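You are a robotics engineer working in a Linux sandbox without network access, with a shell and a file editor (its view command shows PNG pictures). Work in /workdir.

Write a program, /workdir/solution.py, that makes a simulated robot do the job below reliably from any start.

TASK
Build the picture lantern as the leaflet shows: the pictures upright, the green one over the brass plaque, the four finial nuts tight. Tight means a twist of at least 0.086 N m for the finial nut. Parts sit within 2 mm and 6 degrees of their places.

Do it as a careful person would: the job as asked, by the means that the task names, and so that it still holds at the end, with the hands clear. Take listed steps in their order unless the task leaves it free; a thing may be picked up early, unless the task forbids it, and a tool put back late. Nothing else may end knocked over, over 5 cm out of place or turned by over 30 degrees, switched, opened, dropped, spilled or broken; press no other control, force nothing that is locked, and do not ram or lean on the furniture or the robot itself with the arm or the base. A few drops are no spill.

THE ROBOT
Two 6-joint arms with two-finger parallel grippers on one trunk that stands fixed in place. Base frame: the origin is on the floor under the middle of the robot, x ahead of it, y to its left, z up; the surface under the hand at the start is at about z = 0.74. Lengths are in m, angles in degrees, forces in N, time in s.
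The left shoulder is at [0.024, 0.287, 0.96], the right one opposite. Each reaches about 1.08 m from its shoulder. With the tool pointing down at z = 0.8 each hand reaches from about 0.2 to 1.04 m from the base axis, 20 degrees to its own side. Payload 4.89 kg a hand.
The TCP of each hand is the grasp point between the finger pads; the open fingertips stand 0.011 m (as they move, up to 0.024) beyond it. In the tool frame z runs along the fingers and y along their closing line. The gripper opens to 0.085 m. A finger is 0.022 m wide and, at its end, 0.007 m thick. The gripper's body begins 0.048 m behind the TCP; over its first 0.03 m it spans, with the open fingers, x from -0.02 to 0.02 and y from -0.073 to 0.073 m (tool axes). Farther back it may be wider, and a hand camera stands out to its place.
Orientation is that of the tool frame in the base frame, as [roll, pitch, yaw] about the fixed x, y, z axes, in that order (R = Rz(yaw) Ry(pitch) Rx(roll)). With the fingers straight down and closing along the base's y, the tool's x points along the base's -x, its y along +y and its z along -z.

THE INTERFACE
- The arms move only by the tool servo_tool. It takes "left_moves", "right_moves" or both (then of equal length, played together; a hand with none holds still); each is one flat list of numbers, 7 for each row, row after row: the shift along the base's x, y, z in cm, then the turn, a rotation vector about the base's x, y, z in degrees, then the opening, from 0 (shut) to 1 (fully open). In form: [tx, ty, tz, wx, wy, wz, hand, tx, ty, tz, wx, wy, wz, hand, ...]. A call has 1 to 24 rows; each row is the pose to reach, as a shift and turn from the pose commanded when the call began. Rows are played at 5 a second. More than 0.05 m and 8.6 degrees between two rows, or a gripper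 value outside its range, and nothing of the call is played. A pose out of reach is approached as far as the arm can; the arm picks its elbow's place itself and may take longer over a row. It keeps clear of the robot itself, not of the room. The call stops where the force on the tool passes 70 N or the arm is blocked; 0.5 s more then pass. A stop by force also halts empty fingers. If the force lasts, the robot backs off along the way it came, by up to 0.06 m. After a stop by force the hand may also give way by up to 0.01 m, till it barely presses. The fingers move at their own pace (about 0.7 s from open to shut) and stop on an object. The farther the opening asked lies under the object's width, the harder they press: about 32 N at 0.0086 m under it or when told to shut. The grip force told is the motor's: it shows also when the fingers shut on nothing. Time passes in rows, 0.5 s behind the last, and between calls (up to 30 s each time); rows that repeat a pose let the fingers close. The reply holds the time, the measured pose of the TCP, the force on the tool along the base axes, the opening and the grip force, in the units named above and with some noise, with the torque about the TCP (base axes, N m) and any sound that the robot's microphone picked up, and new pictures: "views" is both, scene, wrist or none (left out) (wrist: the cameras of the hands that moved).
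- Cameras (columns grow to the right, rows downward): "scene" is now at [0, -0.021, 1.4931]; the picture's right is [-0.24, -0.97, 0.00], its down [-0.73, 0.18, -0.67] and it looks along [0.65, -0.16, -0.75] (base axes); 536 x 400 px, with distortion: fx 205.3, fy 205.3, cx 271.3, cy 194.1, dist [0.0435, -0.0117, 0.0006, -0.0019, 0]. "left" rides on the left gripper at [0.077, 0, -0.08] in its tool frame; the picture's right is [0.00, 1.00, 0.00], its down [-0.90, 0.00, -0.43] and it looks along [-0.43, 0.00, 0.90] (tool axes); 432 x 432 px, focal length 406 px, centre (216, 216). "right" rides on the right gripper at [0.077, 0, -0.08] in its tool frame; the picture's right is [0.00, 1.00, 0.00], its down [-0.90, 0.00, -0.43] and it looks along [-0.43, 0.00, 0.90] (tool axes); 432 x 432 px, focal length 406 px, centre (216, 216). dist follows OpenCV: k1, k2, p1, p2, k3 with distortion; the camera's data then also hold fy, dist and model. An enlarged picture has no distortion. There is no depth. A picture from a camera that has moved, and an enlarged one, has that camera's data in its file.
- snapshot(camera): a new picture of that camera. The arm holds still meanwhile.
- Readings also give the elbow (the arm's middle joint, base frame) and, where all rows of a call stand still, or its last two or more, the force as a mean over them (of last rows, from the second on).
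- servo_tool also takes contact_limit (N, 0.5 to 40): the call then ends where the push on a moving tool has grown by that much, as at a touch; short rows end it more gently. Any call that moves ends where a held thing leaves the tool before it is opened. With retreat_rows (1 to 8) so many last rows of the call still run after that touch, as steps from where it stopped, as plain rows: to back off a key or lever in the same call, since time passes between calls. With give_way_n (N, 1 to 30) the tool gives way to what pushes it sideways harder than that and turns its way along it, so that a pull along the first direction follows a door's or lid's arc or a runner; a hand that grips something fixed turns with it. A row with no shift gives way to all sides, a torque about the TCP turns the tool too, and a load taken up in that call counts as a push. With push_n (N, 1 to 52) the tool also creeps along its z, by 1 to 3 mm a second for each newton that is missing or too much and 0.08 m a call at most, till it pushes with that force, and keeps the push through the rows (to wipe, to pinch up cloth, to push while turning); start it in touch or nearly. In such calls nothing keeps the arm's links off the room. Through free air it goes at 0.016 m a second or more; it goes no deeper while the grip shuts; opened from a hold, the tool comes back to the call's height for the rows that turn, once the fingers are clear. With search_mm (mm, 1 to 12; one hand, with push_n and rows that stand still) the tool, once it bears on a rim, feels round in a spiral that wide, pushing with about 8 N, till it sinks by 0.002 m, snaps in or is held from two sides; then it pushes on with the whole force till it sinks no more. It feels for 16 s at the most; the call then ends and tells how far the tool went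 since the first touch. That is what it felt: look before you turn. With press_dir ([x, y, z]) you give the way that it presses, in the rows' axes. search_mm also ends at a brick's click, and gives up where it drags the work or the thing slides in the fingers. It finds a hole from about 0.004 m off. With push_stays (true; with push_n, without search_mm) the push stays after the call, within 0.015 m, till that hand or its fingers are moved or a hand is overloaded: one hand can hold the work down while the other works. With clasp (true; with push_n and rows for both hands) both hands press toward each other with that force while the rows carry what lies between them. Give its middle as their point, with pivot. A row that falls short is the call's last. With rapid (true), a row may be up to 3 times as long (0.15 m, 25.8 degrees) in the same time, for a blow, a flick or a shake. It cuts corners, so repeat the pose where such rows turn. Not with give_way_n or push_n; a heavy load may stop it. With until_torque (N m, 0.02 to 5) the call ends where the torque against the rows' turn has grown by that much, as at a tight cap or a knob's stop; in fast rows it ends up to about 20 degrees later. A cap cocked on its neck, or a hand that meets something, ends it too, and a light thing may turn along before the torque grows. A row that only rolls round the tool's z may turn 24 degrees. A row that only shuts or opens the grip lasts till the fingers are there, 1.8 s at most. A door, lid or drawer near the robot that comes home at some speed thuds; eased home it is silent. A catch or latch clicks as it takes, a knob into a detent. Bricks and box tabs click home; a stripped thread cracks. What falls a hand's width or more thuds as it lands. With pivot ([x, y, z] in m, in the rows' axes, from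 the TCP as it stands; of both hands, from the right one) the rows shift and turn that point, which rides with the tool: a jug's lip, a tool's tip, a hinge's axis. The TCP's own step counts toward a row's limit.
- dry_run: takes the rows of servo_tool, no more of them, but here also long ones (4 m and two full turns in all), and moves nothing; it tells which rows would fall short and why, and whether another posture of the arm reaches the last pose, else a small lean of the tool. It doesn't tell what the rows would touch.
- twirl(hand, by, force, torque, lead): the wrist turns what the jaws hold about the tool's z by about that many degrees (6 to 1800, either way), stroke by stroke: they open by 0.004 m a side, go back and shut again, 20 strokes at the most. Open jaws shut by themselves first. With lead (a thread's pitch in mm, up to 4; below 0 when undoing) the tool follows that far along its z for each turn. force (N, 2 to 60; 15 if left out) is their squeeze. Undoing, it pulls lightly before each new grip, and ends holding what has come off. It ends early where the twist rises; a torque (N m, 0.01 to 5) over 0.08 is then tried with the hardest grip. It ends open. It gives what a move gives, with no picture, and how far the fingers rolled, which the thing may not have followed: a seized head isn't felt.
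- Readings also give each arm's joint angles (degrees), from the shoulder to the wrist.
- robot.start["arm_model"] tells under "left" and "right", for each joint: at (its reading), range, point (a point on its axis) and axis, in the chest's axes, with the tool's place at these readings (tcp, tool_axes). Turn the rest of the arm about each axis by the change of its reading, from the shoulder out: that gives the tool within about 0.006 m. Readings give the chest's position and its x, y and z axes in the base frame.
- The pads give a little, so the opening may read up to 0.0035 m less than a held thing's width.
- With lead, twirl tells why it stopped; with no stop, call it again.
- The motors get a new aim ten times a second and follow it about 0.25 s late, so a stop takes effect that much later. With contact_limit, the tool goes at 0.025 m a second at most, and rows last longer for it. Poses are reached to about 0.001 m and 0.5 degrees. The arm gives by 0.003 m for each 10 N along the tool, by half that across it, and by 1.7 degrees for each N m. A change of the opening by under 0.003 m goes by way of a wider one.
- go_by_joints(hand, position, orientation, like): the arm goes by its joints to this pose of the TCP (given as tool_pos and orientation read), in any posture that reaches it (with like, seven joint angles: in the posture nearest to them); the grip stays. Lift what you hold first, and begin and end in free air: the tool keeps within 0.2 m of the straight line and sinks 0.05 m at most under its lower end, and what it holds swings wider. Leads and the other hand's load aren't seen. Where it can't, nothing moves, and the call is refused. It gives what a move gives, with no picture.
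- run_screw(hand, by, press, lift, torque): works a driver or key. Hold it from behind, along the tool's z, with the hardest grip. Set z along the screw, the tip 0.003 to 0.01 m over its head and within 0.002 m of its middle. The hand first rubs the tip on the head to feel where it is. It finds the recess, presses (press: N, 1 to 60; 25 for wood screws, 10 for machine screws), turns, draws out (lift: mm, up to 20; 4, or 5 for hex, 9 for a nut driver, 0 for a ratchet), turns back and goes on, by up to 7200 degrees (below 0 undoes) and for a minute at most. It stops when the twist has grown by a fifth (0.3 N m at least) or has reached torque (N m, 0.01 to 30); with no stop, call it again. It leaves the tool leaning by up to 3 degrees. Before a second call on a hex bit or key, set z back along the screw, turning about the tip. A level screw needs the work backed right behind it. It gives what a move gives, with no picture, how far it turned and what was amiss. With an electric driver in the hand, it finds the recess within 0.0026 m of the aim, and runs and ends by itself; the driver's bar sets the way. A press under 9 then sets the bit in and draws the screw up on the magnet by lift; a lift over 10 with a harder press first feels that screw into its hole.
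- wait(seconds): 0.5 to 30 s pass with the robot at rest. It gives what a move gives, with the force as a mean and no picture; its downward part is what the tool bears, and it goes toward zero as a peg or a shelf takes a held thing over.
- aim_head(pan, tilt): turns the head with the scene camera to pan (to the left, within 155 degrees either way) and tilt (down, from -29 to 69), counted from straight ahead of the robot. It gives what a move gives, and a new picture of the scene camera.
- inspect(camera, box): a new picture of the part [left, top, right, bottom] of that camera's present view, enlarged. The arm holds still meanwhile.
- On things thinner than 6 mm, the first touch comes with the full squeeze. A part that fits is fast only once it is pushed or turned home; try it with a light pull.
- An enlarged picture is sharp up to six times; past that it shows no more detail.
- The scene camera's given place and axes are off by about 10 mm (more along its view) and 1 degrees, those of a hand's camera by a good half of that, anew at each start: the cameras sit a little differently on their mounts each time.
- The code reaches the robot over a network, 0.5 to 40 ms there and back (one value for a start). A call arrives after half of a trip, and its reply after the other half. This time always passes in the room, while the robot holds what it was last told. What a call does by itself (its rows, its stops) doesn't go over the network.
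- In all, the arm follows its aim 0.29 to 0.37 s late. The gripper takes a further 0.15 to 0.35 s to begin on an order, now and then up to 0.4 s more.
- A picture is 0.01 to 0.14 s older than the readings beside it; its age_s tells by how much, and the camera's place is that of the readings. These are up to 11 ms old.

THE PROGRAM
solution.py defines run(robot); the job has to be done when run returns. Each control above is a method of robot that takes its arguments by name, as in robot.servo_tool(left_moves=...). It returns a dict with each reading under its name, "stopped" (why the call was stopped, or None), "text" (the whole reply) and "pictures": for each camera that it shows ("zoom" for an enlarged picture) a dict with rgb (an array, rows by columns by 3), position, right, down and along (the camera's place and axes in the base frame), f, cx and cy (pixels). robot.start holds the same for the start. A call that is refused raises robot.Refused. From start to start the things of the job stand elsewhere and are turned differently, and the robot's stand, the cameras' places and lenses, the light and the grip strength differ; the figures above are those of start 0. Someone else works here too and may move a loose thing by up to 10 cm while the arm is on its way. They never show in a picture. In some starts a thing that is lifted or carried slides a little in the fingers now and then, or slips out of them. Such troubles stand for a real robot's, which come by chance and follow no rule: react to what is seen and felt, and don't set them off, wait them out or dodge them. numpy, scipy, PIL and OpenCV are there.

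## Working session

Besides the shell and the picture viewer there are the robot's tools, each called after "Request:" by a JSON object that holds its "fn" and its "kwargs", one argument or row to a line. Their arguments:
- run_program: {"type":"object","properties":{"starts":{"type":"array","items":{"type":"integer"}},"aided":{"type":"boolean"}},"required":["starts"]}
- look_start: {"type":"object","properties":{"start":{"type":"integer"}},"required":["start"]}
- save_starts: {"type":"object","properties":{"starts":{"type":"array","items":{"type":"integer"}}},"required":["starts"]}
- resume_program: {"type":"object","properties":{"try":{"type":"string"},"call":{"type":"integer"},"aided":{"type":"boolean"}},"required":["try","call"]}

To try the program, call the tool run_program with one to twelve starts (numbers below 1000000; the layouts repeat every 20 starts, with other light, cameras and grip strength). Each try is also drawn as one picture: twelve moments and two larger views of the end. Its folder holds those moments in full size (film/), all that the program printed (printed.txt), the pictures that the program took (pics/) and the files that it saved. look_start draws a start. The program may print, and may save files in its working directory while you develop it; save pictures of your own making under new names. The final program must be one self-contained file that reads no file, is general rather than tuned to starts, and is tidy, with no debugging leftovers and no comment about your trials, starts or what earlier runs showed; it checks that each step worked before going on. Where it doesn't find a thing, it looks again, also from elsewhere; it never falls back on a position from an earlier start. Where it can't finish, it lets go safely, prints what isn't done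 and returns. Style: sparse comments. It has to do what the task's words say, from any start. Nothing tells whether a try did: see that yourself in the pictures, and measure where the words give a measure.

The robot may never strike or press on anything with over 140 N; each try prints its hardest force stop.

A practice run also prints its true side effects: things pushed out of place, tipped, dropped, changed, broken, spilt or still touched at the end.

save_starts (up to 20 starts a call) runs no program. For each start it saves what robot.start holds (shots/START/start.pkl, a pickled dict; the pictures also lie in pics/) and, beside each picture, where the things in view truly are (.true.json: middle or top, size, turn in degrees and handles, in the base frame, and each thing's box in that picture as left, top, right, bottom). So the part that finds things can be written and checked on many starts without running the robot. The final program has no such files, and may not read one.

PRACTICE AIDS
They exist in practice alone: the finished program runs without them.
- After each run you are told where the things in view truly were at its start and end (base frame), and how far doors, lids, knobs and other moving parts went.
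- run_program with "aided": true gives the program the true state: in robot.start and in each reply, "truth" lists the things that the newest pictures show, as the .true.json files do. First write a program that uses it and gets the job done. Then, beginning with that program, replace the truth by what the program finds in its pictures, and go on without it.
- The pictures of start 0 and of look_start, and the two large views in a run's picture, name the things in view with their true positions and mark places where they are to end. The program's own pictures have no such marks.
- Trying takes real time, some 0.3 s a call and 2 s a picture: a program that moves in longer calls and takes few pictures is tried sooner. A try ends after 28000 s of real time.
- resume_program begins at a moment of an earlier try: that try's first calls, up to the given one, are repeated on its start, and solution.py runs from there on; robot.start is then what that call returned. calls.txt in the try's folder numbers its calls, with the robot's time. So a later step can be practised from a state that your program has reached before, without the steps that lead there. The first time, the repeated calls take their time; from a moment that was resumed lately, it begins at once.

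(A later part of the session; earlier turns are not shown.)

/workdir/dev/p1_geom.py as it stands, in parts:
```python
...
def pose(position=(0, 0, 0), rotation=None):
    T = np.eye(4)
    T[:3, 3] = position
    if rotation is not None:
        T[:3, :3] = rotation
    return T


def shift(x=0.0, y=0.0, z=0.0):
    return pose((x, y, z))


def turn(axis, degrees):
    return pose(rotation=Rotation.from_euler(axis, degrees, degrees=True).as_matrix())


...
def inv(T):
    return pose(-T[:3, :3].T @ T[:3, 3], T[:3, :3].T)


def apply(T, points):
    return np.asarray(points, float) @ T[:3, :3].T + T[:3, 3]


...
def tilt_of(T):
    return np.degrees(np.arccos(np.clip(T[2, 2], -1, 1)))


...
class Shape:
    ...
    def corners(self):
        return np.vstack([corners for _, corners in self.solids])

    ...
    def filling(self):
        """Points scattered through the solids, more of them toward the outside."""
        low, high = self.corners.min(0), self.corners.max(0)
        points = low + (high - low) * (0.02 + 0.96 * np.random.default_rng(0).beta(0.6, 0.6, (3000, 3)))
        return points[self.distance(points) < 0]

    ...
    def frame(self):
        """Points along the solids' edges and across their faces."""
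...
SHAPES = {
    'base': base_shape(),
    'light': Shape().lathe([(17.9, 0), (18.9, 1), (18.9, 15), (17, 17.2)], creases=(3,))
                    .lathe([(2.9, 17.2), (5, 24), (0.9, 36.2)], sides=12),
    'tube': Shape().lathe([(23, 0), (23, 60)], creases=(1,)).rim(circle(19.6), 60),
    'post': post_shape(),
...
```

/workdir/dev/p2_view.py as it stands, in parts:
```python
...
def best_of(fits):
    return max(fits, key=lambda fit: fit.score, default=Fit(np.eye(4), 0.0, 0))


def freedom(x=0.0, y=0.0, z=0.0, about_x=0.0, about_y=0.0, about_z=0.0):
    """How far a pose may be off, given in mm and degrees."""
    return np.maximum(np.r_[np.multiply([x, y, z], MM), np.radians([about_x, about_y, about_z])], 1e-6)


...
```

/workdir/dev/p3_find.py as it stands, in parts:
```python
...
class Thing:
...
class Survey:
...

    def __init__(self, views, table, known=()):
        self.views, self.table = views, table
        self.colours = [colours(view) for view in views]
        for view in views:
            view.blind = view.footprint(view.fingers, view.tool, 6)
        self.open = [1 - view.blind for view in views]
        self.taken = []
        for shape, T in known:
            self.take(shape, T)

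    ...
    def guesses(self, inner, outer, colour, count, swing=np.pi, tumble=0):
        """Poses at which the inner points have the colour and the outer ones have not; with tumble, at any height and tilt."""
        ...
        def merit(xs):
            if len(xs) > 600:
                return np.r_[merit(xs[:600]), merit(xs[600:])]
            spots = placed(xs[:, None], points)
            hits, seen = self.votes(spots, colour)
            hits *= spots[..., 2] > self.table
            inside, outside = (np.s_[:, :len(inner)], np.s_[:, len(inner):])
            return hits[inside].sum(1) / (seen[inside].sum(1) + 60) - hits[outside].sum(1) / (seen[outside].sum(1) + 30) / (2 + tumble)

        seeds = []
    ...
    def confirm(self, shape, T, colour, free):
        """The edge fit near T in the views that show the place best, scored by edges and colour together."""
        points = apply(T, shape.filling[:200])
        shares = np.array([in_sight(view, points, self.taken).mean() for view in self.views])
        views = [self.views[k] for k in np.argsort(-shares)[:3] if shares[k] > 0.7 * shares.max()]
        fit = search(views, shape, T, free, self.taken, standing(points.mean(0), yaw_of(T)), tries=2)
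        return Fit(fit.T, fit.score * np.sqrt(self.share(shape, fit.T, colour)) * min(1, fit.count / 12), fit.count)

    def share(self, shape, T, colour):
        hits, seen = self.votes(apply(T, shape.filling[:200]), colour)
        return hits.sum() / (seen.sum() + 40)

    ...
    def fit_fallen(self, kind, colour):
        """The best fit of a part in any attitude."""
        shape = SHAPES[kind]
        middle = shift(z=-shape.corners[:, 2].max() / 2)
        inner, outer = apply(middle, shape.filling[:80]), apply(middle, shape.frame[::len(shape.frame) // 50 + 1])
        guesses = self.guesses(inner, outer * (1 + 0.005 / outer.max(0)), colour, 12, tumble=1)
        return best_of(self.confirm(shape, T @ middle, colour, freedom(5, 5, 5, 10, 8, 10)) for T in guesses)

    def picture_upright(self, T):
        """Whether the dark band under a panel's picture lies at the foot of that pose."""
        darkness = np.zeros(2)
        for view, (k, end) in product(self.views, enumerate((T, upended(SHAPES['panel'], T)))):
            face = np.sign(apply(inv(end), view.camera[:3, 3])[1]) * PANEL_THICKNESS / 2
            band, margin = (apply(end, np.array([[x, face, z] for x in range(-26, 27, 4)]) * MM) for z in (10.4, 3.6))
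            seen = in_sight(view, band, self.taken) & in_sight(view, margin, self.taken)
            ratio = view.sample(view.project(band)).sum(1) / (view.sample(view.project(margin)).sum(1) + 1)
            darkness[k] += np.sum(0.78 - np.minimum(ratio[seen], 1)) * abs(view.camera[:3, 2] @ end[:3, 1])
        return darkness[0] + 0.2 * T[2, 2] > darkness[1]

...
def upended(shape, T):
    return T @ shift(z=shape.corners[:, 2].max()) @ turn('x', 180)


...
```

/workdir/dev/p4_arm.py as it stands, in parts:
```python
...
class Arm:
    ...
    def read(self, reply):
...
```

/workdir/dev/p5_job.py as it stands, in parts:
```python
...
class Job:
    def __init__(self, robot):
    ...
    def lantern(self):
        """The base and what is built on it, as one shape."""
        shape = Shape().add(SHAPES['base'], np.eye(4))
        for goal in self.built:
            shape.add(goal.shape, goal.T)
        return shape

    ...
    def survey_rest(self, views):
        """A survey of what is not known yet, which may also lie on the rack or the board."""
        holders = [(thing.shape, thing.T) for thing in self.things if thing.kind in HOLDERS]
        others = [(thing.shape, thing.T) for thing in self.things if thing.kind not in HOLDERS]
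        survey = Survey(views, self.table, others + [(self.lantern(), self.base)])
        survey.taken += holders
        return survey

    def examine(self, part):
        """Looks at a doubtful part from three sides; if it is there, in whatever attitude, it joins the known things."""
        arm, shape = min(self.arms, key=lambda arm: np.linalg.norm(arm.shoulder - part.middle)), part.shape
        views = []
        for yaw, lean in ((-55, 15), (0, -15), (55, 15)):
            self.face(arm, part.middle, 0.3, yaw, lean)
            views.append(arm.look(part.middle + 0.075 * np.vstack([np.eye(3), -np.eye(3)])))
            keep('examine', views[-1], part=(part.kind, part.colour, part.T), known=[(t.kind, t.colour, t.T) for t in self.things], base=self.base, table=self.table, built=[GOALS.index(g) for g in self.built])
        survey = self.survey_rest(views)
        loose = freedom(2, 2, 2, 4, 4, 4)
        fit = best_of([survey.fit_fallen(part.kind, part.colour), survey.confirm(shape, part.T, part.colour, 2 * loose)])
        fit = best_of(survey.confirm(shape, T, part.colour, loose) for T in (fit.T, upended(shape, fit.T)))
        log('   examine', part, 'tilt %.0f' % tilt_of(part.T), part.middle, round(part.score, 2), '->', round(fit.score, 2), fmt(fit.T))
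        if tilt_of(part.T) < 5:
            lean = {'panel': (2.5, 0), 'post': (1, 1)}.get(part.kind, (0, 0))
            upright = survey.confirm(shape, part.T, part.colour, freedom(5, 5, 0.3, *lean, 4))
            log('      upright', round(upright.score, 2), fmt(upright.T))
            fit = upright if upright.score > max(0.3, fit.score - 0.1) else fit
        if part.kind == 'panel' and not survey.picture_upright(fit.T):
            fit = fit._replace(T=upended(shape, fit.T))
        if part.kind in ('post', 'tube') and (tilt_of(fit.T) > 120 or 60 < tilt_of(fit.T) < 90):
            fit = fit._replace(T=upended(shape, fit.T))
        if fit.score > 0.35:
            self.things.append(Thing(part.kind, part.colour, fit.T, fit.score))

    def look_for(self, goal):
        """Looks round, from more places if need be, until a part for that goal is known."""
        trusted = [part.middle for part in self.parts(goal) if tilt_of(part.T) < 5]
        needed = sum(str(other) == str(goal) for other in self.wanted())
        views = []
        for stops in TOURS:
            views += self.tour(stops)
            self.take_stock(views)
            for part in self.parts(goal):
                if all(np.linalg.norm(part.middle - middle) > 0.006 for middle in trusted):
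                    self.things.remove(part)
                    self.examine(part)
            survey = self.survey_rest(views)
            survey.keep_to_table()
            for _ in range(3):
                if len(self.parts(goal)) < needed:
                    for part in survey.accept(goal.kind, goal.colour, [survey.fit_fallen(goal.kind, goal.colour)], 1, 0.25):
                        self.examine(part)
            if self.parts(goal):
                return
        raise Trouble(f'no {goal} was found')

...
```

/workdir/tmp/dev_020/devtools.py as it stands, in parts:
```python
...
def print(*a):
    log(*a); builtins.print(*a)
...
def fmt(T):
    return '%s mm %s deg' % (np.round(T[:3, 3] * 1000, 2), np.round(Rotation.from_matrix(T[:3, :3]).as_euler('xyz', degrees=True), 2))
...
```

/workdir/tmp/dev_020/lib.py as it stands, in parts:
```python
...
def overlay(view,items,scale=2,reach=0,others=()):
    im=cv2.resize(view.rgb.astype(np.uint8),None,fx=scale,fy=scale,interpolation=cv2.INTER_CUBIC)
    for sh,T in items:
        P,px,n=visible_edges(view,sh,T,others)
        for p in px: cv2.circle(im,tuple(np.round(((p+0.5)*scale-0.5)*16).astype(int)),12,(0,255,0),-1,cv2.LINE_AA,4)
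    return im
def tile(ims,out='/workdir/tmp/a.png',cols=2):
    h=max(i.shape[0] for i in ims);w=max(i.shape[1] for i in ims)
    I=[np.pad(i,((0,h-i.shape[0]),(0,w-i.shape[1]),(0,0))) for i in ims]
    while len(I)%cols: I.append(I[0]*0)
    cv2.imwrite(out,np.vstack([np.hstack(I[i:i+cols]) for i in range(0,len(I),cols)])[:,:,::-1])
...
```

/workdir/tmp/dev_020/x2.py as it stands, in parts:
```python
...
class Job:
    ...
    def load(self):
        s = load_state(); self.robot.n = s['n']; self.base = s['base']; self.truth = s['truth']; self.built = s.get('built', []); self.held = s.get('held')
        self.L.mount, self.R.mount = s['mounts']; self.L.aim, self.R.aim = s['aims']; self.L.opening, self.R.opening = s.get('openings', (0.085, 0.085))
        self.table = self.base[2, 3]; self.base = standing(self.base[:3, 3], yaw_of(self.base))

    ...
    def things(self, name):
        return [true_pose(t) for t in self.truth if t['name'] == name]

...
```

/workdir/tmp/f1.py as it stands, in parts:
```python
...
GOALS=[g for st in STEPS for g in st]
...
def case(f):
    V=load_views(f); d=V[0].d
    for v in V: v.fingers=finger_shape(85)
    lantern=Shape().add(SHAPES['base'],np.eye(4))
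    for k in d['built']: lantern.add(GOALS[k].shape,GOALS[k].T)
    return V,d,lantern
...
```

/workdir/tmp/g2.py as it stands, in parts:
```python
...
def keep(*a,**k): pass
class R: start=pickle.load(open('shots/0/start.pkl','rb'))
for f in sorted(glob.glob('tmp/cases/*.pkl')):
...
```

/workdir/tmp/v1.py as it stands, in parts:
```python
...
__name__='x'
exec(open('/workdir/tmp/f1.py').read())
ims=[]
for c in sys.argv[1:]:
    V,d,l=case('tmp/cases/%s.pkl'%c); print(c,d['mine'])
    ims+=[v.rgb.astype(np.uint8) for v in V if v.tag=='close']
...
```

View /workdir/tmp/a.png

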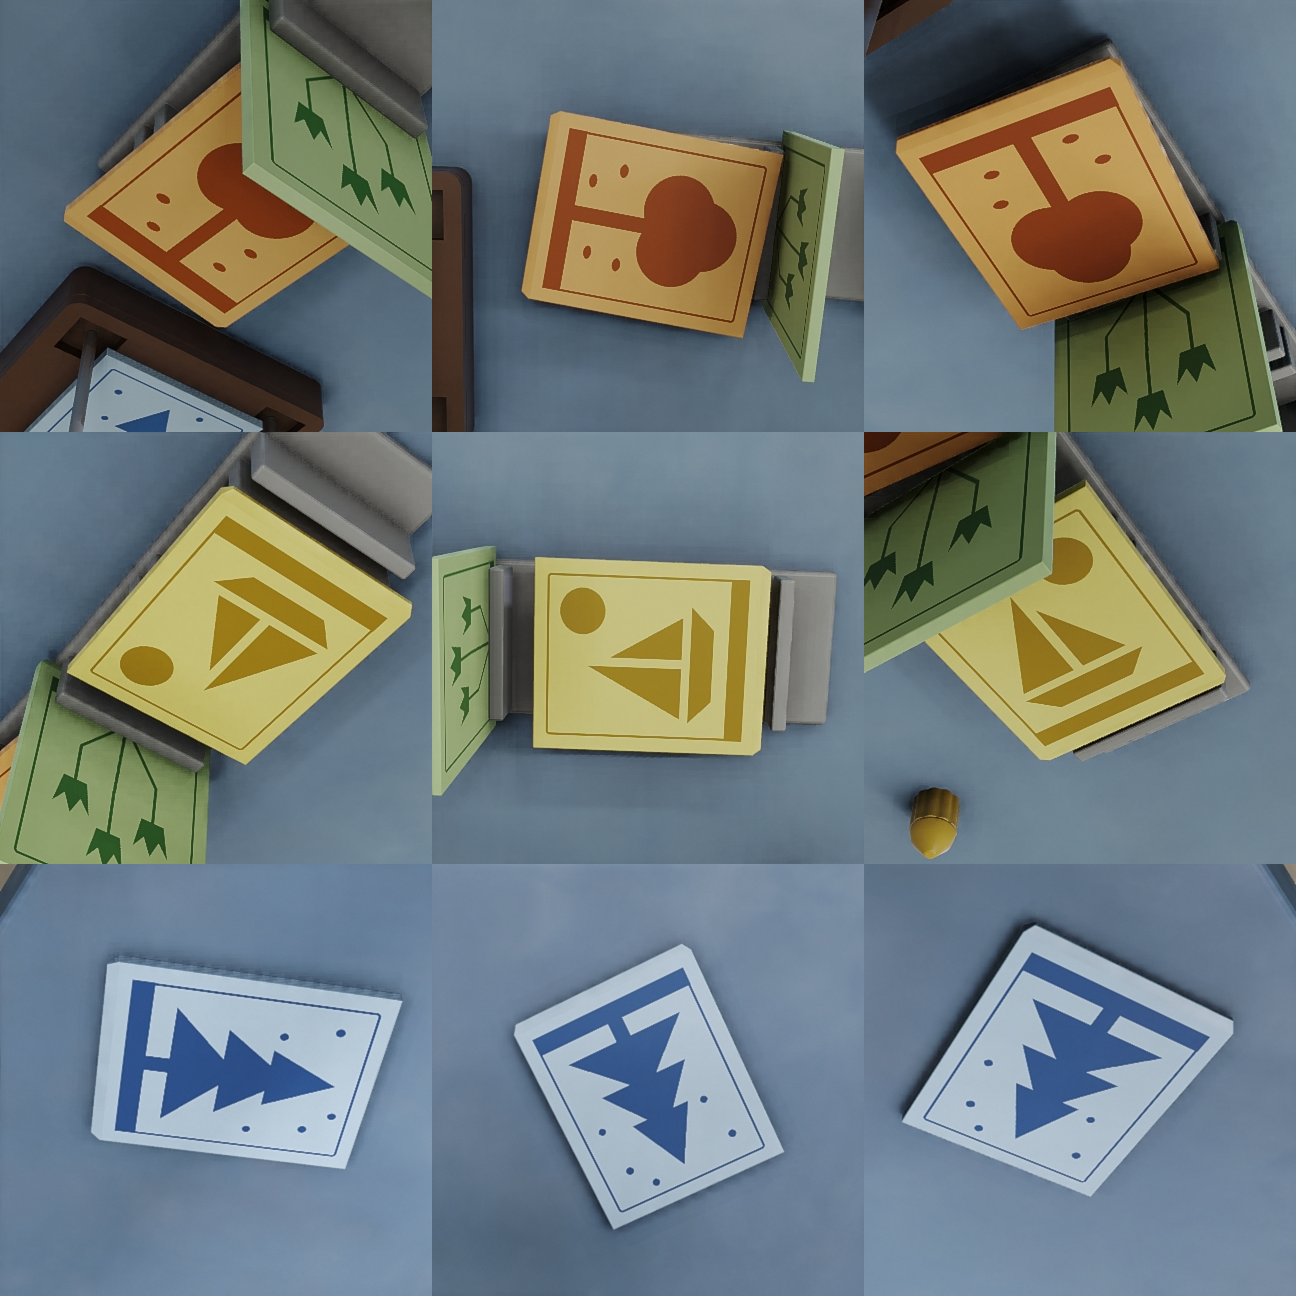

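```bash
cd /workdir && cp -r dev tmp/dev_021 && python3 - <<'E'
import re
p='dev/p3_find.py'; s=open(p).read()
s=s.replace("""        views = [self.views[k] for k in np.argsort(-shares)[:3] if shares[k] > 0.7 * shares.max()]
""","""        views = [self.views[k] for k in np.argsort(-shares)[:3] if shares[k] > self.enough * shares.max()]
""")
s=s.replace("""    def __init__(self, views, table, known=()):
        self.views, self.table = views, table
""","""    def __init__(self, views, table, known=(), enough=0.7):
        self.views, self.table, self.enough = views, table, enough
""")
s=s.replace("""    def picture_upright(self, T):""","""    def tidy(self, kind, T):
        \"\"\"Of the poses that look alike, the one that is easiest to work with; it does not sink into the table.\"\"\"
        shape = SHAPES[kind]
        if kind == 'panel' and not self.picture_upright(T) or kind in ('post', 'tube') and (60 < tilt_of(T) < 90 or tilt_of(T) > 120):
            T = upended(shape, T)
        if kind in ('light', 'tube', 'nut'):
            T = T @ turn('z', -np.degrees(np.arctan2(T[2, 0], T[2, 1])))
        return shift(z=max(0, self.table - apply(T, shape.corners)[:, 2].min())) @ T

    def picture_upright(self, T):""")
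open(p,'w').write(s)
p='dev/p5_job.py'; s=open(p).read()
s=s.replace("others + [(self.lantern(), self.base)])\n        survey.taken += holders","others + [(self.lantern(), self.base)], enough=0.25)\n        survey.taken += holders")
old=s[s.index("        if part.kind == 'panel' and not survey.picture_upright(fit.T):"):s.index("    def look_for(self, goal):")]
s=s.replace(old,"""        if fit.score > 0.35:
            self.things.append(Thing(part.kind, part.colour, survey.tidy(part.kind, fit.T), fit.score))

""")
open(p,'w').write(s)
E
(timeout 570 python3 tmp/g2.py panel > tmp/g2a.txt 2>&1 &); timeout 570 python3 tmp/g2.py post nut roof light tube 2>&1 | cut -c1-260; cut -c1-260 tmp/g2a.txt
```

```text
123_02 truth [0.785, -0.251, 0.749] 90    examine post tilt 160 [ 0.787 -0.252  0.749] 1.0 -> 0.71 [ 768.95 -291.61  748.69] mm [-89.93  -0.8  -21.68] deg
      -> err 0.3 tilt 90 side right cost 5.8 heading 68 tilt 1 hold 90 z34 | meet heading -90 | left cost 5.1 heading 90 tilt 45 hold 0 1s
123_03 truth [0.584, -0.042, 0.749] 90    examine post tilt 160 [ 0.586 -0.043  0.749] 1.0 -> 0.65 [560.87  -4.7  748.91] mm [ -90.19    0.68 -147.71] deg
      -> err 0.4 tilt 90 side right cost 0.8 heading -58 tilt 1 hold 90 z34 | meet heading 90 | left cost 3.8 heading 90 tilt 31 hold 14 0s
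123_04 truth [0.703, -0.11, 0.749] 90    examine post tilt 160 [ 0.705 -0.111  0.749] 1.0 -> 0.61 [663.07 -90.74 749.26] mm [90.33 -0.23 64.59] deg
      -> err 0.4 tilt 90  NO PLAN
123_12 truth [0.617, 0.042, 0.749] 90    examine nut tilt 160 [0.619 0.041 0.749] 1.0 -> 0.84 [605.6   46.92 748.86] mm [90.11  5.56 65.66] deg
      -> err 0.3 tilt 90  NO PLAN
125_03 truth [0.859, -0.262, 0.753] 96    examine post tilt 160 [ 0.861 -0.263  0.753] 1.0 -> 0.71 [ 822.4  -284.57  757.78] mm [ 96.     0.67 121.49] deg
      -> err 0.9 tilt 96 side right cost 1.7 heading 31 tilt 6 hold 90 z46 | meet heading 90 | left cost 8.6 heading 90 tilt 31 hold 14 0s
125_04 truth [0.833, -0.205, 0.753] 96    examine post tilt 160 [ 0.835 -0.206  0.753] 1.0 -> 0.7 [ 821.73 -284.54  757.69] mm [ 96.25   0.4  121.47] deg
      -> err 62.4 tilt 96 side right cost 1.7 heading 31 tilt 6 hold 90 z46 | meet heading 90 | left cost 8.6 heading 90 tilt 31 hold 14 0s
126_02 truth [0.791, -0.335, 0.754] 96    examine post tilt 160 [ 0.793 -0.336  0.754] 1.0 -> 0.63 [ 748.14 -344.48  748.83] mm [ 83.96   1.01 102.61] deg
      -> err 0.6 tilt 96 side right cost 1.5 heading 13 tilt 6 hold 90 z46 | meet heading -90 | left cost 8.9 heading -0 tilt 45 hold 0 0s
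126_04 truth [0.885, -0.272, 0.754] 96    examine post tilt 160 [ 0.887 -0.273  0.754] 1.0 -> 0.65 [ 843.31 -286.46  758.27] mm [ 96.36   4.63 108.92] deg
      -> err 0.7 tilt 96 side right cost 1.0 heading 19 tilt 10 hold 105 z47 | meet heading 90 | left cost 7.9 heading -0 tilt 53 hold 0 0s
126_11 truth [0.651, 0.179, 0.749] 90    examine nut tilt 160 [0.653 0.178 0.749] 1.0 -> 0.42 [641.18 184.7  755.03] mm [-116.7    -2.72 -125.86] deg
      -> err 1.5 tilt 117  NO PLAN
128_02 truth [0.7, -0.114, 0.754] 96    examine post tilt 160 [ 0.702 -0.115  0.754] 1.0 -> 0.71 [694.59 -71.17 748.92] mm [83.75  0.41  7.17] deg
      -> err 0.6 tilt 96 side right cost 1.5 heading -83 tilt 9 hold 105 z47 | meet heading -90 | left cost 8.4 heading 0 tilt 52 hold 0 0s
128_03 truth [0.752, -0.225, 0.753] 96    examine post tilt 160 [ 0.754 -0.226  0.753] 1.0 -> 0.75 [ 711.71 -206.4   758.05] mm [ -95.62   -1.53 -114.1 ] deg
      -> err 1.0 tilt 96  NO PLAN
128_04 truth [0.633, -0.255, 0.753] 96    examine post tilt 160 [ 0.635 -0.256  0.753] 1.0 -> 0.68 [ 591.94 -269.17  748.89] mm [ 84.23   3.16 108.21] deg
      -> err 1.0 tilt 96 side right cost 1.7 heading 18 tilt 7 hold 90 z46 | meet heading -90 | left cost 9.4 heading -0 tilt 45 hold 0 0s
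128_12 truth [0.413, 0.148, 0.749] 90    examine nut tilt 160 [0.415 0.147 0.749] 1.0 -> 0.86 [422.88 155.82 749.41] mm [ 90.43   5.18 -51.92] deg
      -> err 0.3 tilt 90 side left cost 2.4 heading 38 tilt 0 hold 90 z-4 | meet heading 90 | right cost 11.2 heading 21 tilt 43 hold 14 1s
129_02 truth [0.604, -0.116, 0.755] 90    examine post tilt 160 [ 0.606 -0.117  0.755] 1.0 -> 0.56 [ 559.96 -115.01  755.15] mm [90.16  0.27 89.04] deg
      -> err 0.3 tilt 90 side right cost 6.5 heading -1 tilt 0 hold 90 z-4 | meet heading 90 | left cost 3.9 heading 90 tilt 31 hold 14 0s
129_03 truth [0.651, -0.202, 0.752] 90    examine post tilt 160 [ 0.653 -0.203  0.752] 1.0 -> 0.45 [ 659.79 -158.7   757.91] mm [90.76 -1.61 -8.28] deg
      -> err 5.9 tilt 91 side right cost 4.8 heading 82 tilt 2 hold 90 z34 | meet heading -90 | left cost 5.5 heading 90 tilt 45 hold 0 0s
129_04 truth [0.661, -0.11, 0.752] 90    examine post tilt 160 [ 0.663 -0.111  0.752] 1.0 -> 0.5 [659.9  -65.57 749.64] mm [ 90.09 -19.82   0.2 ] deg
      -> err 1.2 tilt 90  NO PLAN
129_10 truth [0.583, -0.158, 0.769] 9    examine roof tilt 160 [ 0.585 -0.159  0.769] 1.0 -> 0.9 [ 585.24 -157.18  758.51] mm [-171.95   -1.96  -83.88] deg
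      -> err 10.0 tilt 172  NO PLAN
131_12 truth [0.478, -0.107, 0.749] 90    examine nut tilt 160 [ 0.48  -0.108  0.749] 1.0 -> 0.8 [ 468.31 -114.27  749.31] mm [ 90.26  -7.28 127.97] deg
      -> err 0.5 tilt 90 side right cost 2.5 heading 38 tilt 0 hold 90 z-4 | meet heading 90 | left cost 11.4 heading -21 tilt 43 hold 14 1s
123_06 truth [0.689, -0.014, 0.762] 90    examine blue panel tilt 160 [ 0.691 -0.015  0.762] 1.0 -> 0.1 [765.49  38.2  738.3 ] mm [-26.11  -8.39  91.32] deg
   NOT FOUND
123_07 truth [0.654, 0.113, 0.766] 90    examine orange panel tilt 160 [0.656 0.112 0.766] 1.0 -> 0.67 [654.77  83.1  743.48] mm [-91.2   -0.15 -11.06] deg
      -> err 27.1 tilt 91  NO PLAN
123_08 truth [0.663, 0.226, 0.766] 90    examine yellow panel tilt 160 [0.665 0.225 0.766] 1.0 -> 0.53 [667.25 186.47 745.24] mm [ 88.55   2.59 178.2 ] deg
      -> err 20.6 tilt 91 side left cost 7.4 heading 88 tilt 3 hold 90 z34 | meet heading 90 | right cost 4.8 heading -0 tilt 45 hold 0 0s
125_07 truth [0.818, 0.116, 0.793] 42    examine orange panel tilt 160 [0.82  0.115 0.793] 1.0 -> 0.68 [824.1  145.17 824.41] mm [-137.39   -0.32  168.91] deg
      -> err 1.9 tilt 43  NO PLAN
125_08 truth [0.824, 0.18, 0.783] 23    examine yellow panel tilt 160 [0.826 0.179 0.783] 1.0 -> 0.57 [821.21 164.35 745.01] mm [ 22.67  -0.06 169.15] deg
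      -> err 0.4 tilt 23  direct left cost 2.4 heading -11 tilt 23 hold 0
126_06 truth [0.721, 0.281, 0.793] 42    examine blue panel tilt 160 [0.723 0.28  0.793] 1.0 -> 0.47 [725.51 309.11 822.83] mm [-137.01   -0.41  171.81] deg
      -> err 0.6 tilt 43 side left cost 5.0 heading 82 tilt 17 hold 60 z19 | meet heading -90 | right cost 6.3 heading -0 tilt 30 hold 0 0s
127_07 truth [0.647, 0.178, 0.78] 17    examine orange panel tilt 160 [0.649 0.177 0.78 ] 1.0 -> 0.67 [654.52 185.48 740.16] mm [ 16.27  -0.8  -39.15] deg
      -> err 1.5 tilt 16  NO PLAN
127_08 truth [0.661, 0.429, 0.793] 42    examine yellow panel tilt 160 [0.663 0.428 0.793] 1.0 -> 0.83 [660.72 456.4  761.69] mm [42.32  0.    0.21] deg
      -> err 0.8 tilt 42 side left cost 3.1 heading -90 tilt 33 hold 75 z43 | meet heading -90 | right cost 6.8 heading 0 tilt 38 hold 0 0s
127_09 truth [0.663, 0.372, 0.795] 34    examine green panel tilt 160 [0.665 0.371 0.795] 1.0 -> 0.75 [663.26 349.65 760.19] mm [  32.94    0.03 -179.58] deg
      -> err 0.2 tilt 33  direct left cost 7.1 heading 0 tilt 33 hold 0
128_06 truth [0.582, 0.296, 0.797] 18    examine blue panel tilt 160 [0.584 0.295 0.797] 1.0 -> 0.79 [581.07 283.05 757.88] mm [ 18.43  -0.03 176.52] deg
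      -> err 0.3 tilt 18  direct left cost 7.6 heading -3 tilt 18 hold 0
128_07 truth [0.562, 0.116, 0.754] 78    examine orange panel tilt 160 [0.564 0.115 0.754] 1.0 -> 0.88 [565.35 156.17 745.14] mm [-77.72  -0.13 175.01] deg
      -> err 0.3 tilt 78 side left cost 2.2 heading -95 tilt 3 hold 75 z19 | meet heading -90 | right cost 4.1 heading -0 tilt 38 hold 0 0s
129_06 truth [0.326, 0.126, 0.742] 90    examine blue panel tilt 160 [0.328 0.125 0.742] 1.0 -> 0.72 [288.3  108.4  741.01] mm [-89.44   0.16 -64.74] deg
      -> err 0.3 tilt 89 side left cost 4.4 heading 25 tilt 1 hold 90 z46 | meet heading -90 | right cost 5.3 heading -0 tilt 45 hold 0 0s
129_07 truth [0.595, 0.111, 0.752] 75    examine orange panel tilt 160 [0.597 0.11  0.752] 1.0 -> 0.78 [599.36 150.95 739.95] mm [74.17 -0.02 -5.59] deg
      -> err 1.1 tilt 74 side left cost 3.8 heading -96 tilt 16 hold 90 z46 | meet heading -90 | right cost 4.8 heading -0 tilt 45 hold 0 0s
```

```bash
cd /workdir && cat > tmp/v2.py <<'E'
import sys
__name__='x'
exec(open('/workdir/tmp/f1.py').read())
def log(*a): pass
def keep(*a,**k): pass
class R: start=pickle.load(open('shots/0/start.pkl','rb'))
for c in sys.argv[1:]:
    V,d,lantern=case('tmp/cases/%s.pkl'%c); kind,colour=d['part']; m=d['mine'][0]
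    job=Job(R); job.base,job.table,job.built=d['base'],d['table'],[GOALS[k] for k in d['built']]
    job.things=[Thing(k,c,T) for k,c,T in d['known']]
    S=job.survey_rest([v for v in V if v.tag=='close']); shape=SHAPES[kind]
    middle = shift(z=-shape.corners[:, 2].max() / 2)
    inner, outer = apply(middle, shape.filling[:80]), apply(middle, shape.frame[::len(shape.frame) // 50 + 1])
    print(c,m)
    for T in S.guesses(inner, outer * (1 + 0.005 / outer.max(0)), colour, 12, tumble=1):
        f=S.confirm(shape,T@middle,colour,freedom(5,5,5,10,8,10)); print('  ',fmt(T),'->',fmt(f.T@inv(middle)),round(f.score,2),f.count)
    for t in (90,-90):
        T=pose(m['centre'])@turn('z',m['yaw'])@turn('x',t)@middle
        f=S.confirm(shape,T,colour,freedom(2,2,2,4,4,4)); print(' true',fmt(f.T@inv(middle)),round(f.score,2),f.count,S.share(shape,f.T,colour))
    ims=[overlay(v,[(shape,f.T)],1,others=S.taken) for v in S.views]+[np.uint8(255*m[colour]*o)[...,None].repeat(3,2) for m,o in zip(S.colours,S.open)]
    tile(ims,cols=3)
E
python3 tmp/v2.py 123_08 123_07
```

```text
123_08 {'name': 'summer panel', 'centre': [0.663, 0.226, 0.766], 'size': [0.069, 0.004, 0.083], 'yaw': -2.0, 'tilt': 90, 'foot_top_z': [0.764, 0.768]}
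   [668.03 217.81 745.7 ] mm [ 90.33   0.   174.36] deg -> [667.39 214.12 749.52] mm [ 93.36  -0.23 176.78] deg 0.49 462
   [669.74 221.53 744.9 ] mm [ 90.27   0.   179.07] deg -> [667.49 223.3  750.96] mm [ 97.31  -1.46 175.22] deg 0.5 452
   [669.41 220.39 743.89] mm [92.22  0.   -2.65] deg -> [671.07 225.57 741.48] mm [96.39 -3.48  1.37] deg 0.55 192
   [671.91 205.99 746.14] mm [  90.2     0.   -174.32] deg -> [668.13 211.54 746.49] mm [ 86.03   0.7  178.76] deg 0.49 456
   [671.96 220.71 745.14] mm [ 87.38   0.   -97.46] deg -> [666.15 221.67 749.36] mm [ 77.61  -4.13 -93.15] deg 0.31 589
   [669.01 233.62 743.56] mm [ 90.59   0.   179.33] deg -> [668.26 228.15 747.49] mm [ 88.97   2.06 178.12] deg 0.59 381
   [679.23 218.24 742.81] mm [  88.62    0.   -152.77] deg -> [675.46 221.24 742.3 ] mm [  77.98    0.67 -164.37] deg 0.15 283
   [667.59 207.67 744.42] mm [  88.27    0.   -159.79] deg -> [669.55 208.55 743.02] mm [  76.12    5.3  -173.32] deg 0.24 405
   [671.31 224.64 745.93] mm [90.61  0.   83.23] deg -> [670.08 221.76 751.15] mm [100.22   2.15  86.99] deg 0.46 592
   [675.87 235.73 743.48] mm [ 86.6    0.   -90.31] deg -> [670.54 229.84 739.94] mm [ 80.66  -0.59 -92.33] deg 0.39 455
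   [665.02 228.52 753.92] mm [  69.08    0.   -175.28] deg -> [663.99 227.86 756.25] mm [ 78.19   0.13 178.04] deg 0.42 689
   [673.43 213.14 743.61] mm [ 89.22   0.   107.04] deg -> [674.56 216.83 743.24] mm [99.3  -7.89 94.68] deg 0.22 442
 true [663.19 226.48 765.24] mm [89.39  0.09 -2.37] deg 0.86 749 0.9060955518945635
 true [663.19 226.5  765.26] mm [-90.66   0.1   -2.39] deg 0.84 751 0.917741935483871
123_07 {'name': 'autumn panel', 'centre': [0.654, 0.113, 0.766], 'size': [0.069, 0.004, 0.083], 'yaw': -11.0, 'tilt': 90, 'foot_top_z': [0.764, 0.768]}
   [662.8  125.53 744.1 ] mm [89.84 -0.   -5.8 ] deg -> [662.88 123.94 742.23] mm [ 88.43  -0.27 -11.35] deg 0.7 169
   [660.39 110.66 745.21] mm [ 90.38   0.   169.97] deg -> [657.61 110.89 752.06] mm [ 92.04  -0.82 168.45] deg 0.37 550
   [661.02 109.27 744.71] mm [ 88.07   0.   -12.4 ] deg -> [658.64 110.55 749.45] mm [ 83.61   2.02 -12.05] deg 0.33 536
   [666.92 114.66 743.47] mm [  86.62    0.   -104.64] deg -> [662.49 120.25 744.02] mm [ 82.19   8.87 -96.26] deg 0.38 337
   [622.85 118.94 793.24] mm [175.74   0.    82.24] deg -> [620.74 124.95 786.5 ] mm [178.46   2.22  79.19] deg 0.17 540
   [660.85 118.01 744.11] mm [92.25  0.   84.53] deg -> [660.29 121.17 741.6 ] mm [102.99  -8.75  84.67] deg 0.32 342
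   [676.33 107.86 778.78] mm [-155.16    0.   -102.01] deg -> [672.71 114.88 781.22] mm [-146.9    -1.64 -101.4 ] deg 0.2 512
   [655.45 114.42 756.86] mm [ 70.5    0.   -14.82] deg -> [654.17 111.52 754.48] mm [ 76.01  -0.14 -10.83] deg 0.43 671
   [621.85 119.88 813.3 ] mm [179.     0.    79.99] deg -> [616.82 117.83 807.97] mm [174.35  -4.83  80.05] deg 0.15 632
   [656.34 113.02 757.02] mm [110.33   0.    84.69] deg -> [659.45 115.22 753.02] mm [103.04 -10.18  83.87] deg 0.32 682
   [671.36 126.64 744.59] mm [ 87.8    0.   -82.79] deg -> [664.7  120.32 743.18] mm [ 78.78  12.73 -94.21] deg 0.31 255
   [670.39 112.81 744.8 ] mm [  87.77    0.   -140.79] deg -> [670.69 113.22 740.95] mm [  77.02   -7.86 -142.83] deg 0.11 431
 true [654.06 113.2  765.04] mm [ 90.82   0.02 -10.71] deg 0.73 738 0.924812030075188
 true [654.06 113.2  765.03] mm [-89.2    0.03 -10.7 ] deg 0.75 729 0.9206349206349206
```

View /workdir/tmp/a.png

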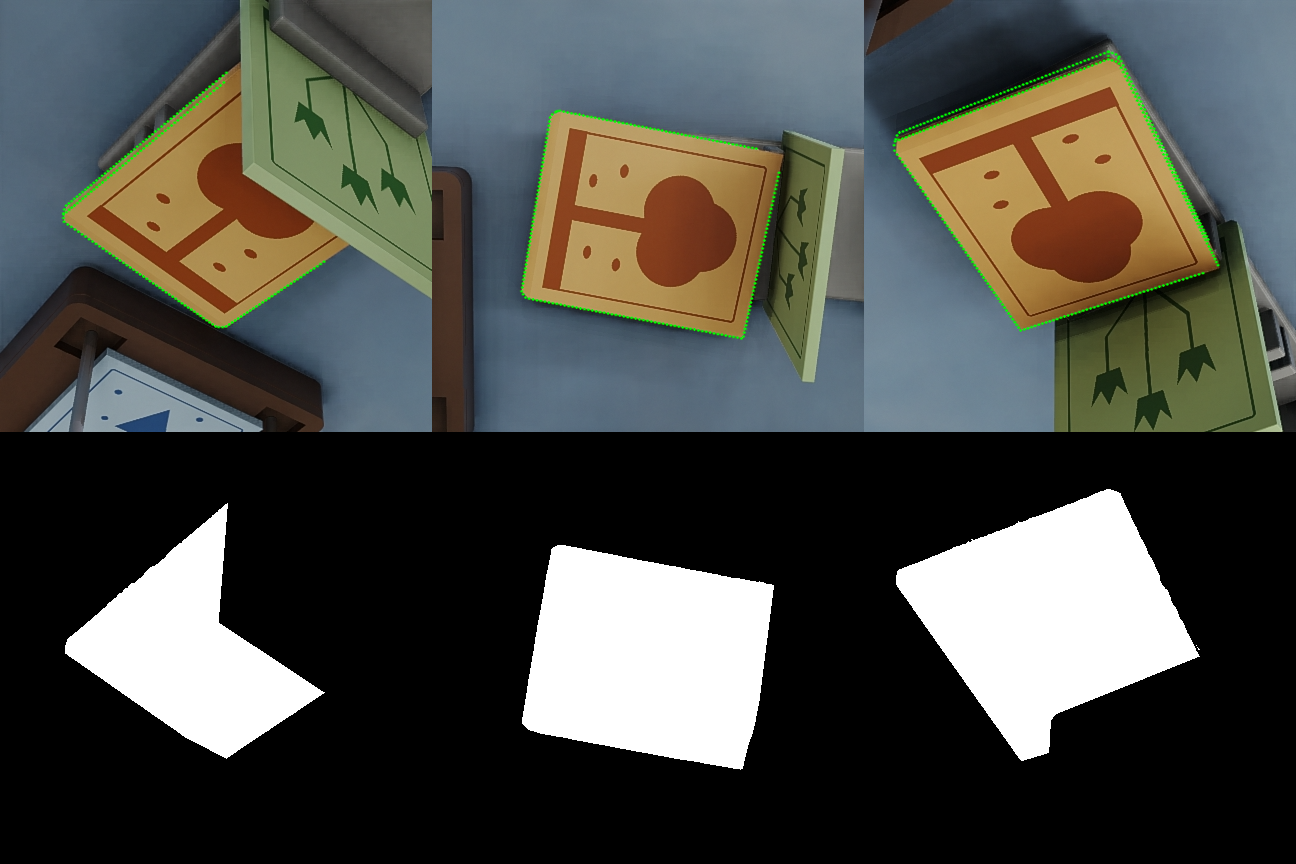

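```bash
cd /workdir && python3 - <<'E'
p='dev/p3_find.py'; s=open(p).read()
s=s.replace("""            hits *= spots[..., 2] > self.table
            inside, outside = (np.s_[:, :len(inner)], np.s_[:, len(inner):])
""","""            inside, outside = (np.s_[:, :len(inner)], np.s_[:, len(inner):])
            hits[inside] *= spots[inside][..., 2] > self.table
""")
s=s.replace("""        return best_of(self.confirm(shape, T @ middle, colour, freedom(5, 5, 5, 10, 8, 10)) for T in guesses)
""","""        return self.fit_near(shape, [T @ middle for T in guesses], colour, freedom(5, 5, 5, 10, 8, 10))

    def fit_near(self, shape, starts, colour, free):
        fits = [self.confirm(shape, T, colour, free) for T in starts]
        return best_of(fit for fit in fits if apply(fit.T, shape.corners)[:, 2].min() > self.table - 0.005)
""")
open(p,'w').write(s)
p='dev/p5_job.py'; s=open(p).read()
s=s.replace("""survey.confirm(shape, part.T, part.colour, 2 * loose)])
        fit = best_of(survey.confirm(shape, T, part.colour, loose) for T in (fit.T, upended(shape, fit.T)))
""","""survey.fit_near(shape, [part.T], part.colour, 2 * loose)])
        fit = survey.fit_near(shape, [fit.T, upended(shape, fit.T)], part.colour, loose)
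""")
open(p,'w').write(s)
E
(timeout 570 python3 tmp/g2.py panel > tmp/g2a.txt 2>&1 &); timeout 570 python3 tmp/g2.py post nut roof light tube 2>&1 | cut -c1-260 | sed 's/examine.*1.0 ->//' | paste - - ; sed 's/examine.*1.0 ->//' tmp/g2a.txt | paste - -
```

```text
123_02 truth [0.785, -0.251, 0.749] 90     0.71 [ 768.95 -291.61  748.69] mm [-89.93  -0.8  -21.68] deg	      -> err 0.3 tilt 90 side right cost 5.8 heading 68 tilt 1 hold 90 z34 | meet heading -90 | left cost 5.1 heading 90 tilt 45 hold 0 1s
123_03 truth [0.584, -0.042, 0.749] 90     0.65 [560.87  -4.71 748.91] mm [90.19 -0.57 32.28] deg	      -> err 0.4 tilt 90 side right cost 0.8 heading -58 tilt 1 hold 90 z34 | meet heading 90 | left cost 3.8 heading 90 tilt 31 hold 14 0s
123_04 truth [0.703, -0.11, 0.749] 90     0.61 [663.04 -90.77 749.19] mm [90.2  -0.1  64.63] deg	      -> err 0.4 tilt 90  NO PLAN
123_12 truth [0.617, 0.042, 0.749] 90     0.84 [605.6   46.93 748.86] mm [90.13  6.8  65.66] deg	      -> err 0.3 tilt 90  NO PLAN
125_03 truth [0.859, -0.262, 0.753] 96     0.71 [ 822.4  -284.57  757.78] mm [ 96.     0.67 121.49] deg	      -> err 0.9 tilt 96 side right cost 1.7 heading 31 tilt 6 hold 90 z46 | meet heading 90 | left cost 8.6 heading 90 tilt 31 hold 14 0s
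125_04 truth [0.833, -0.205, 0.753] 96     0.7 [ 821.73 -284.66  757.16] mm [ 95.87   0.52 121.55] deg	      -> err 62.5 tilt 96 side right cost 1.7 heading 32 tilt 6 hold 90 z46 | meet heading 90 | left cost 8.6 heading 90 tilt 31 hold 14 0s
126_02 truth [0.791, -0.335, 0.754] 96     0.64 [ 748.14 -344.51  748.78] mm [ 83.91   1.07 102.62] deg	      -> err 0.6 tilt 96 side right cost 1.5 heading 13 tilt 6 hold 90 z46 | meet heading -90 | left cost 8.9 heading -0 tilt 45 hold 0 0s
126_04 truth [0.885, -0.272, 0.754] 96     0.65 [ 926.2  -258.88  748.59] mm [ 83.66  -4.63 -71.09] deg	      -> err 0.7 tilt 96 side right cost 1.0 heading 19 tilt 10 hold 105 z47 | meet heading 90 | left cost 7.9 heading -0 tilt 53 hold 0 0s
126_11 truth [0.651, 0.179, 0.749] 90     0.8 [644.34 189.49 748.8 ] mm [90.32  4.68 29.26] deg	      -> err 0.7 tilt 90  NO PLAN
128_02 truth [0.7, -0.114, 0.754] 96     0.71 [694.6  -71.17 748.9 ] mm [83.69  0.39  7.14] deg	      -> err 0.6 tilt 96 side right cost 1.5 heading -83 tilt 9 hold 105 z47 | meet heading -90 | left cost 8.4 heading 0 tilt 52 hold 0 0s
128_03 truth [0.752, -0.225, 0.753] 96     0.75 [ 711.74 -206.41  758.05] mm [95.63  1.51 65.89] deg	      -> err 1.0 tilt 96  NO PLAN
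128_04 truth [0.633, -0.255, 0.753] 96     0.67 [ 591.94 -269.16  748.91] mm [ 84.24   3.08 108.22] deg	      -> err 1.0 tilt 96 side right cost 1.7 heading 18 tilt 7 hold 90 z46 | meet heading -90 | left cost 9.4 heading -0 tilt 45 hold 0 0s
128_12 truth [0.413, 0.148, 0.749] 90     0.85 [422.9  155.73 749.25] mm [ 89.64   4.52 -52.37] deg	      -> err 0.3 tilt 90 side left cost 2.4 heading 38 tilt 0 hold 90 z-4 | meet heading 90 | right cost 11.2 heading 21 tilt 43 hold 14 1s
129_02 truth [0.604, -0.116, 0.755] 90     0.55 [ 648.02 -116.43  754.94] mm [-89.68  -0.21  88.86] deg	      -> err 0.5 tilt 90 side right cost 6.5 heading -1 tilt 0 hold 90 z-4 | meet heading 90 | left cost 3.9 heading 90 tilt 31 hold 14 0s
129_03 truth [0.651, -0.202, 0.752] 90     0.45 [ 647.06 -245.87  756.89] mm [ 89.41   1.6  171.64] deg	      -> err 5.9 tilt 91 side right cost 4.8 heading 82 tilt 2 hold 90 z34 | meet heading -90 | left cost 5.5 heading 90 tilt 45 hold 0 0s
129_04 truth [0.661, -0.11, 0.752] 90     0.51 [ 659.78 -153.8   750.65] mm [  90.24   19.73 -179.74] deg	      -> err 1.5 tilt 90  NO PLAN
129_10 truth [0.583, -0.158, 0.769] 9     0.66 [ 586.21 -159.05  750.31] mm [-8.3   2.31 96.06] deg	      -> err 1.3 tilt 9  direct right cost 1.1 heading 6 tilt 9 hold 0
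131_12 truth [0.478, -0.107, 0.749] 90     0.8 [ 468.32 -114.27  749.3 ] mm [ 90.2   -8.57 127.97] deg	      -> err 0.5 tilt 90 side right cost 2.5 heading 38 tilt 0 hold 90 z-4 | meet heading 90 | left cost 11.4 heading -21 tilt 43 hold 14 1s
123_06 truth [0.689, -0.014, 0.762] 90     0.07 [724.46  25.78 828.44] mm [158.06   6.12 176.99] deg	   NOT FOUND
123_07 truth [0.654, 0.113, 0.766] 90     0.75 [646.36  72.42 764.44] mm [ 89.2   -0.03 169.3 ] deg	      -> err 1.0 tilt 89 side left cost 3.6 heading -101 tilt 1 hold 90 z46 | meet heading 90 | right cost 5.7 heading -0 tilt 45 hold 0 1s
123_08 truth [0.663, 0.226, 0.766] 90     0.86 [664.91 267.94 764.8 ] mm [89.39  0.09 -2.37] deg	      -> err 0.9 tilt 89 side left cost 2.2 heading 88 tilt 1 hold 90 z22 | meet heading 90 | right cost 4.7 heading -0 tilt 45 hold 0 0s
125_07 truth [0.818, 0.116, 0.793] 42     0.66 [824.12 145.17 824.32] mm [-137.43   -0.28  168.92] deg	      -> err 1.9 tilt 43  NO PLAN
125_08 truth [0.824, 0.18, 0.783] 23     0.57 [821.22 164.36 745.02] mm [ 22.66  -0.03 169.12] deg	      -> err 0.4 tilt 23  direct left cost 2.4 heading -11 tilt 23 hold 0
126_06 truth [0.721, 0.281, 0.793] 42     0.51 [725.49 308.98 822.99] mm [-137.21   -0.61  172.05] deg	      -> err 0.5 tilt 43 side left cost 5.3 heading 82 tilt 17 hold 60 z19 | meet heading -90 | right cost 6.3 heading -0 tilt 30 hold 0 0s
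127_07 truth [0.647, 0.178, 0.78] 17     0.67 [654.5  185.5  740.17] mm [ 16.28  -0.78 -39.15] deg	      -> err 1.5 tilt 16  NO PLAN
127_08 truth [0.661, 0.429, 0.793] 42     0.83 [660.72 456.39 761.68] mm [42.32 -0.    0.22] deg	      -> err 0.9 tilt 42 side left cost 3.1 heading -90 tilt 33 hold 75 z43 | meet heading -90 | right cost 6.8 heading 0 tilt 38 hold 0 0s
127_09 truth [0.663, 0.372, 0.795] 34     0.75 [663.09 349.13 760.5 ] mm [  33.37   -0.14 -179.54] deg	      -> err 0.2 tilt 33  direct left cost 7.1 heading 1 tilt 33 hold 0
128_06 truth [0.582, 0.296, 0.797] 18     0.79 [581.07 283.04 757.88] mm [ 18.44  -0.03 176.52] deg	      -> err 0.3 tilt 18  direct left cost 7.6 heading -3 tilt 18 hold 0
128_07 truth [0.562, 0.116, 0.754] 78     0.88 [565.35 156.17 745.14] mm [-77.72  -0.13 175.01] deg	      -> err 0.3 tilt 78 side left cost 2.2 heading -95 tilt 3 hold 75 z19 | meet heading -90 | right cost 4.1 heading -0 tilt 38 hold 0 0s
129_06 truth [0.326, 0.126, 0.742] 90     0.71 [288.3  108.4  741.01] mm [ 89.45  -0.16 115.26] deg	      -> err 0.3 tilt 89 side left cost 4.4 heading 25 tilt 1 hold 90 z46 | meet heading -90 | right cost 5.3 heading -0 tilt 45 hold 0 0s
129_07 truth [0.595, 0.111, 0.752] 75     0.78 [599.36 150.95 739.95] mm [-74.17   0.02 174.41] deg	      -> err 1.1 tilt 74 side left cost 3.8 heading -96 tilt 16 hold 90 z46 | meet heading -90 | right cost 4.8 heading -0 tilt 45 hold 0 0s
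```

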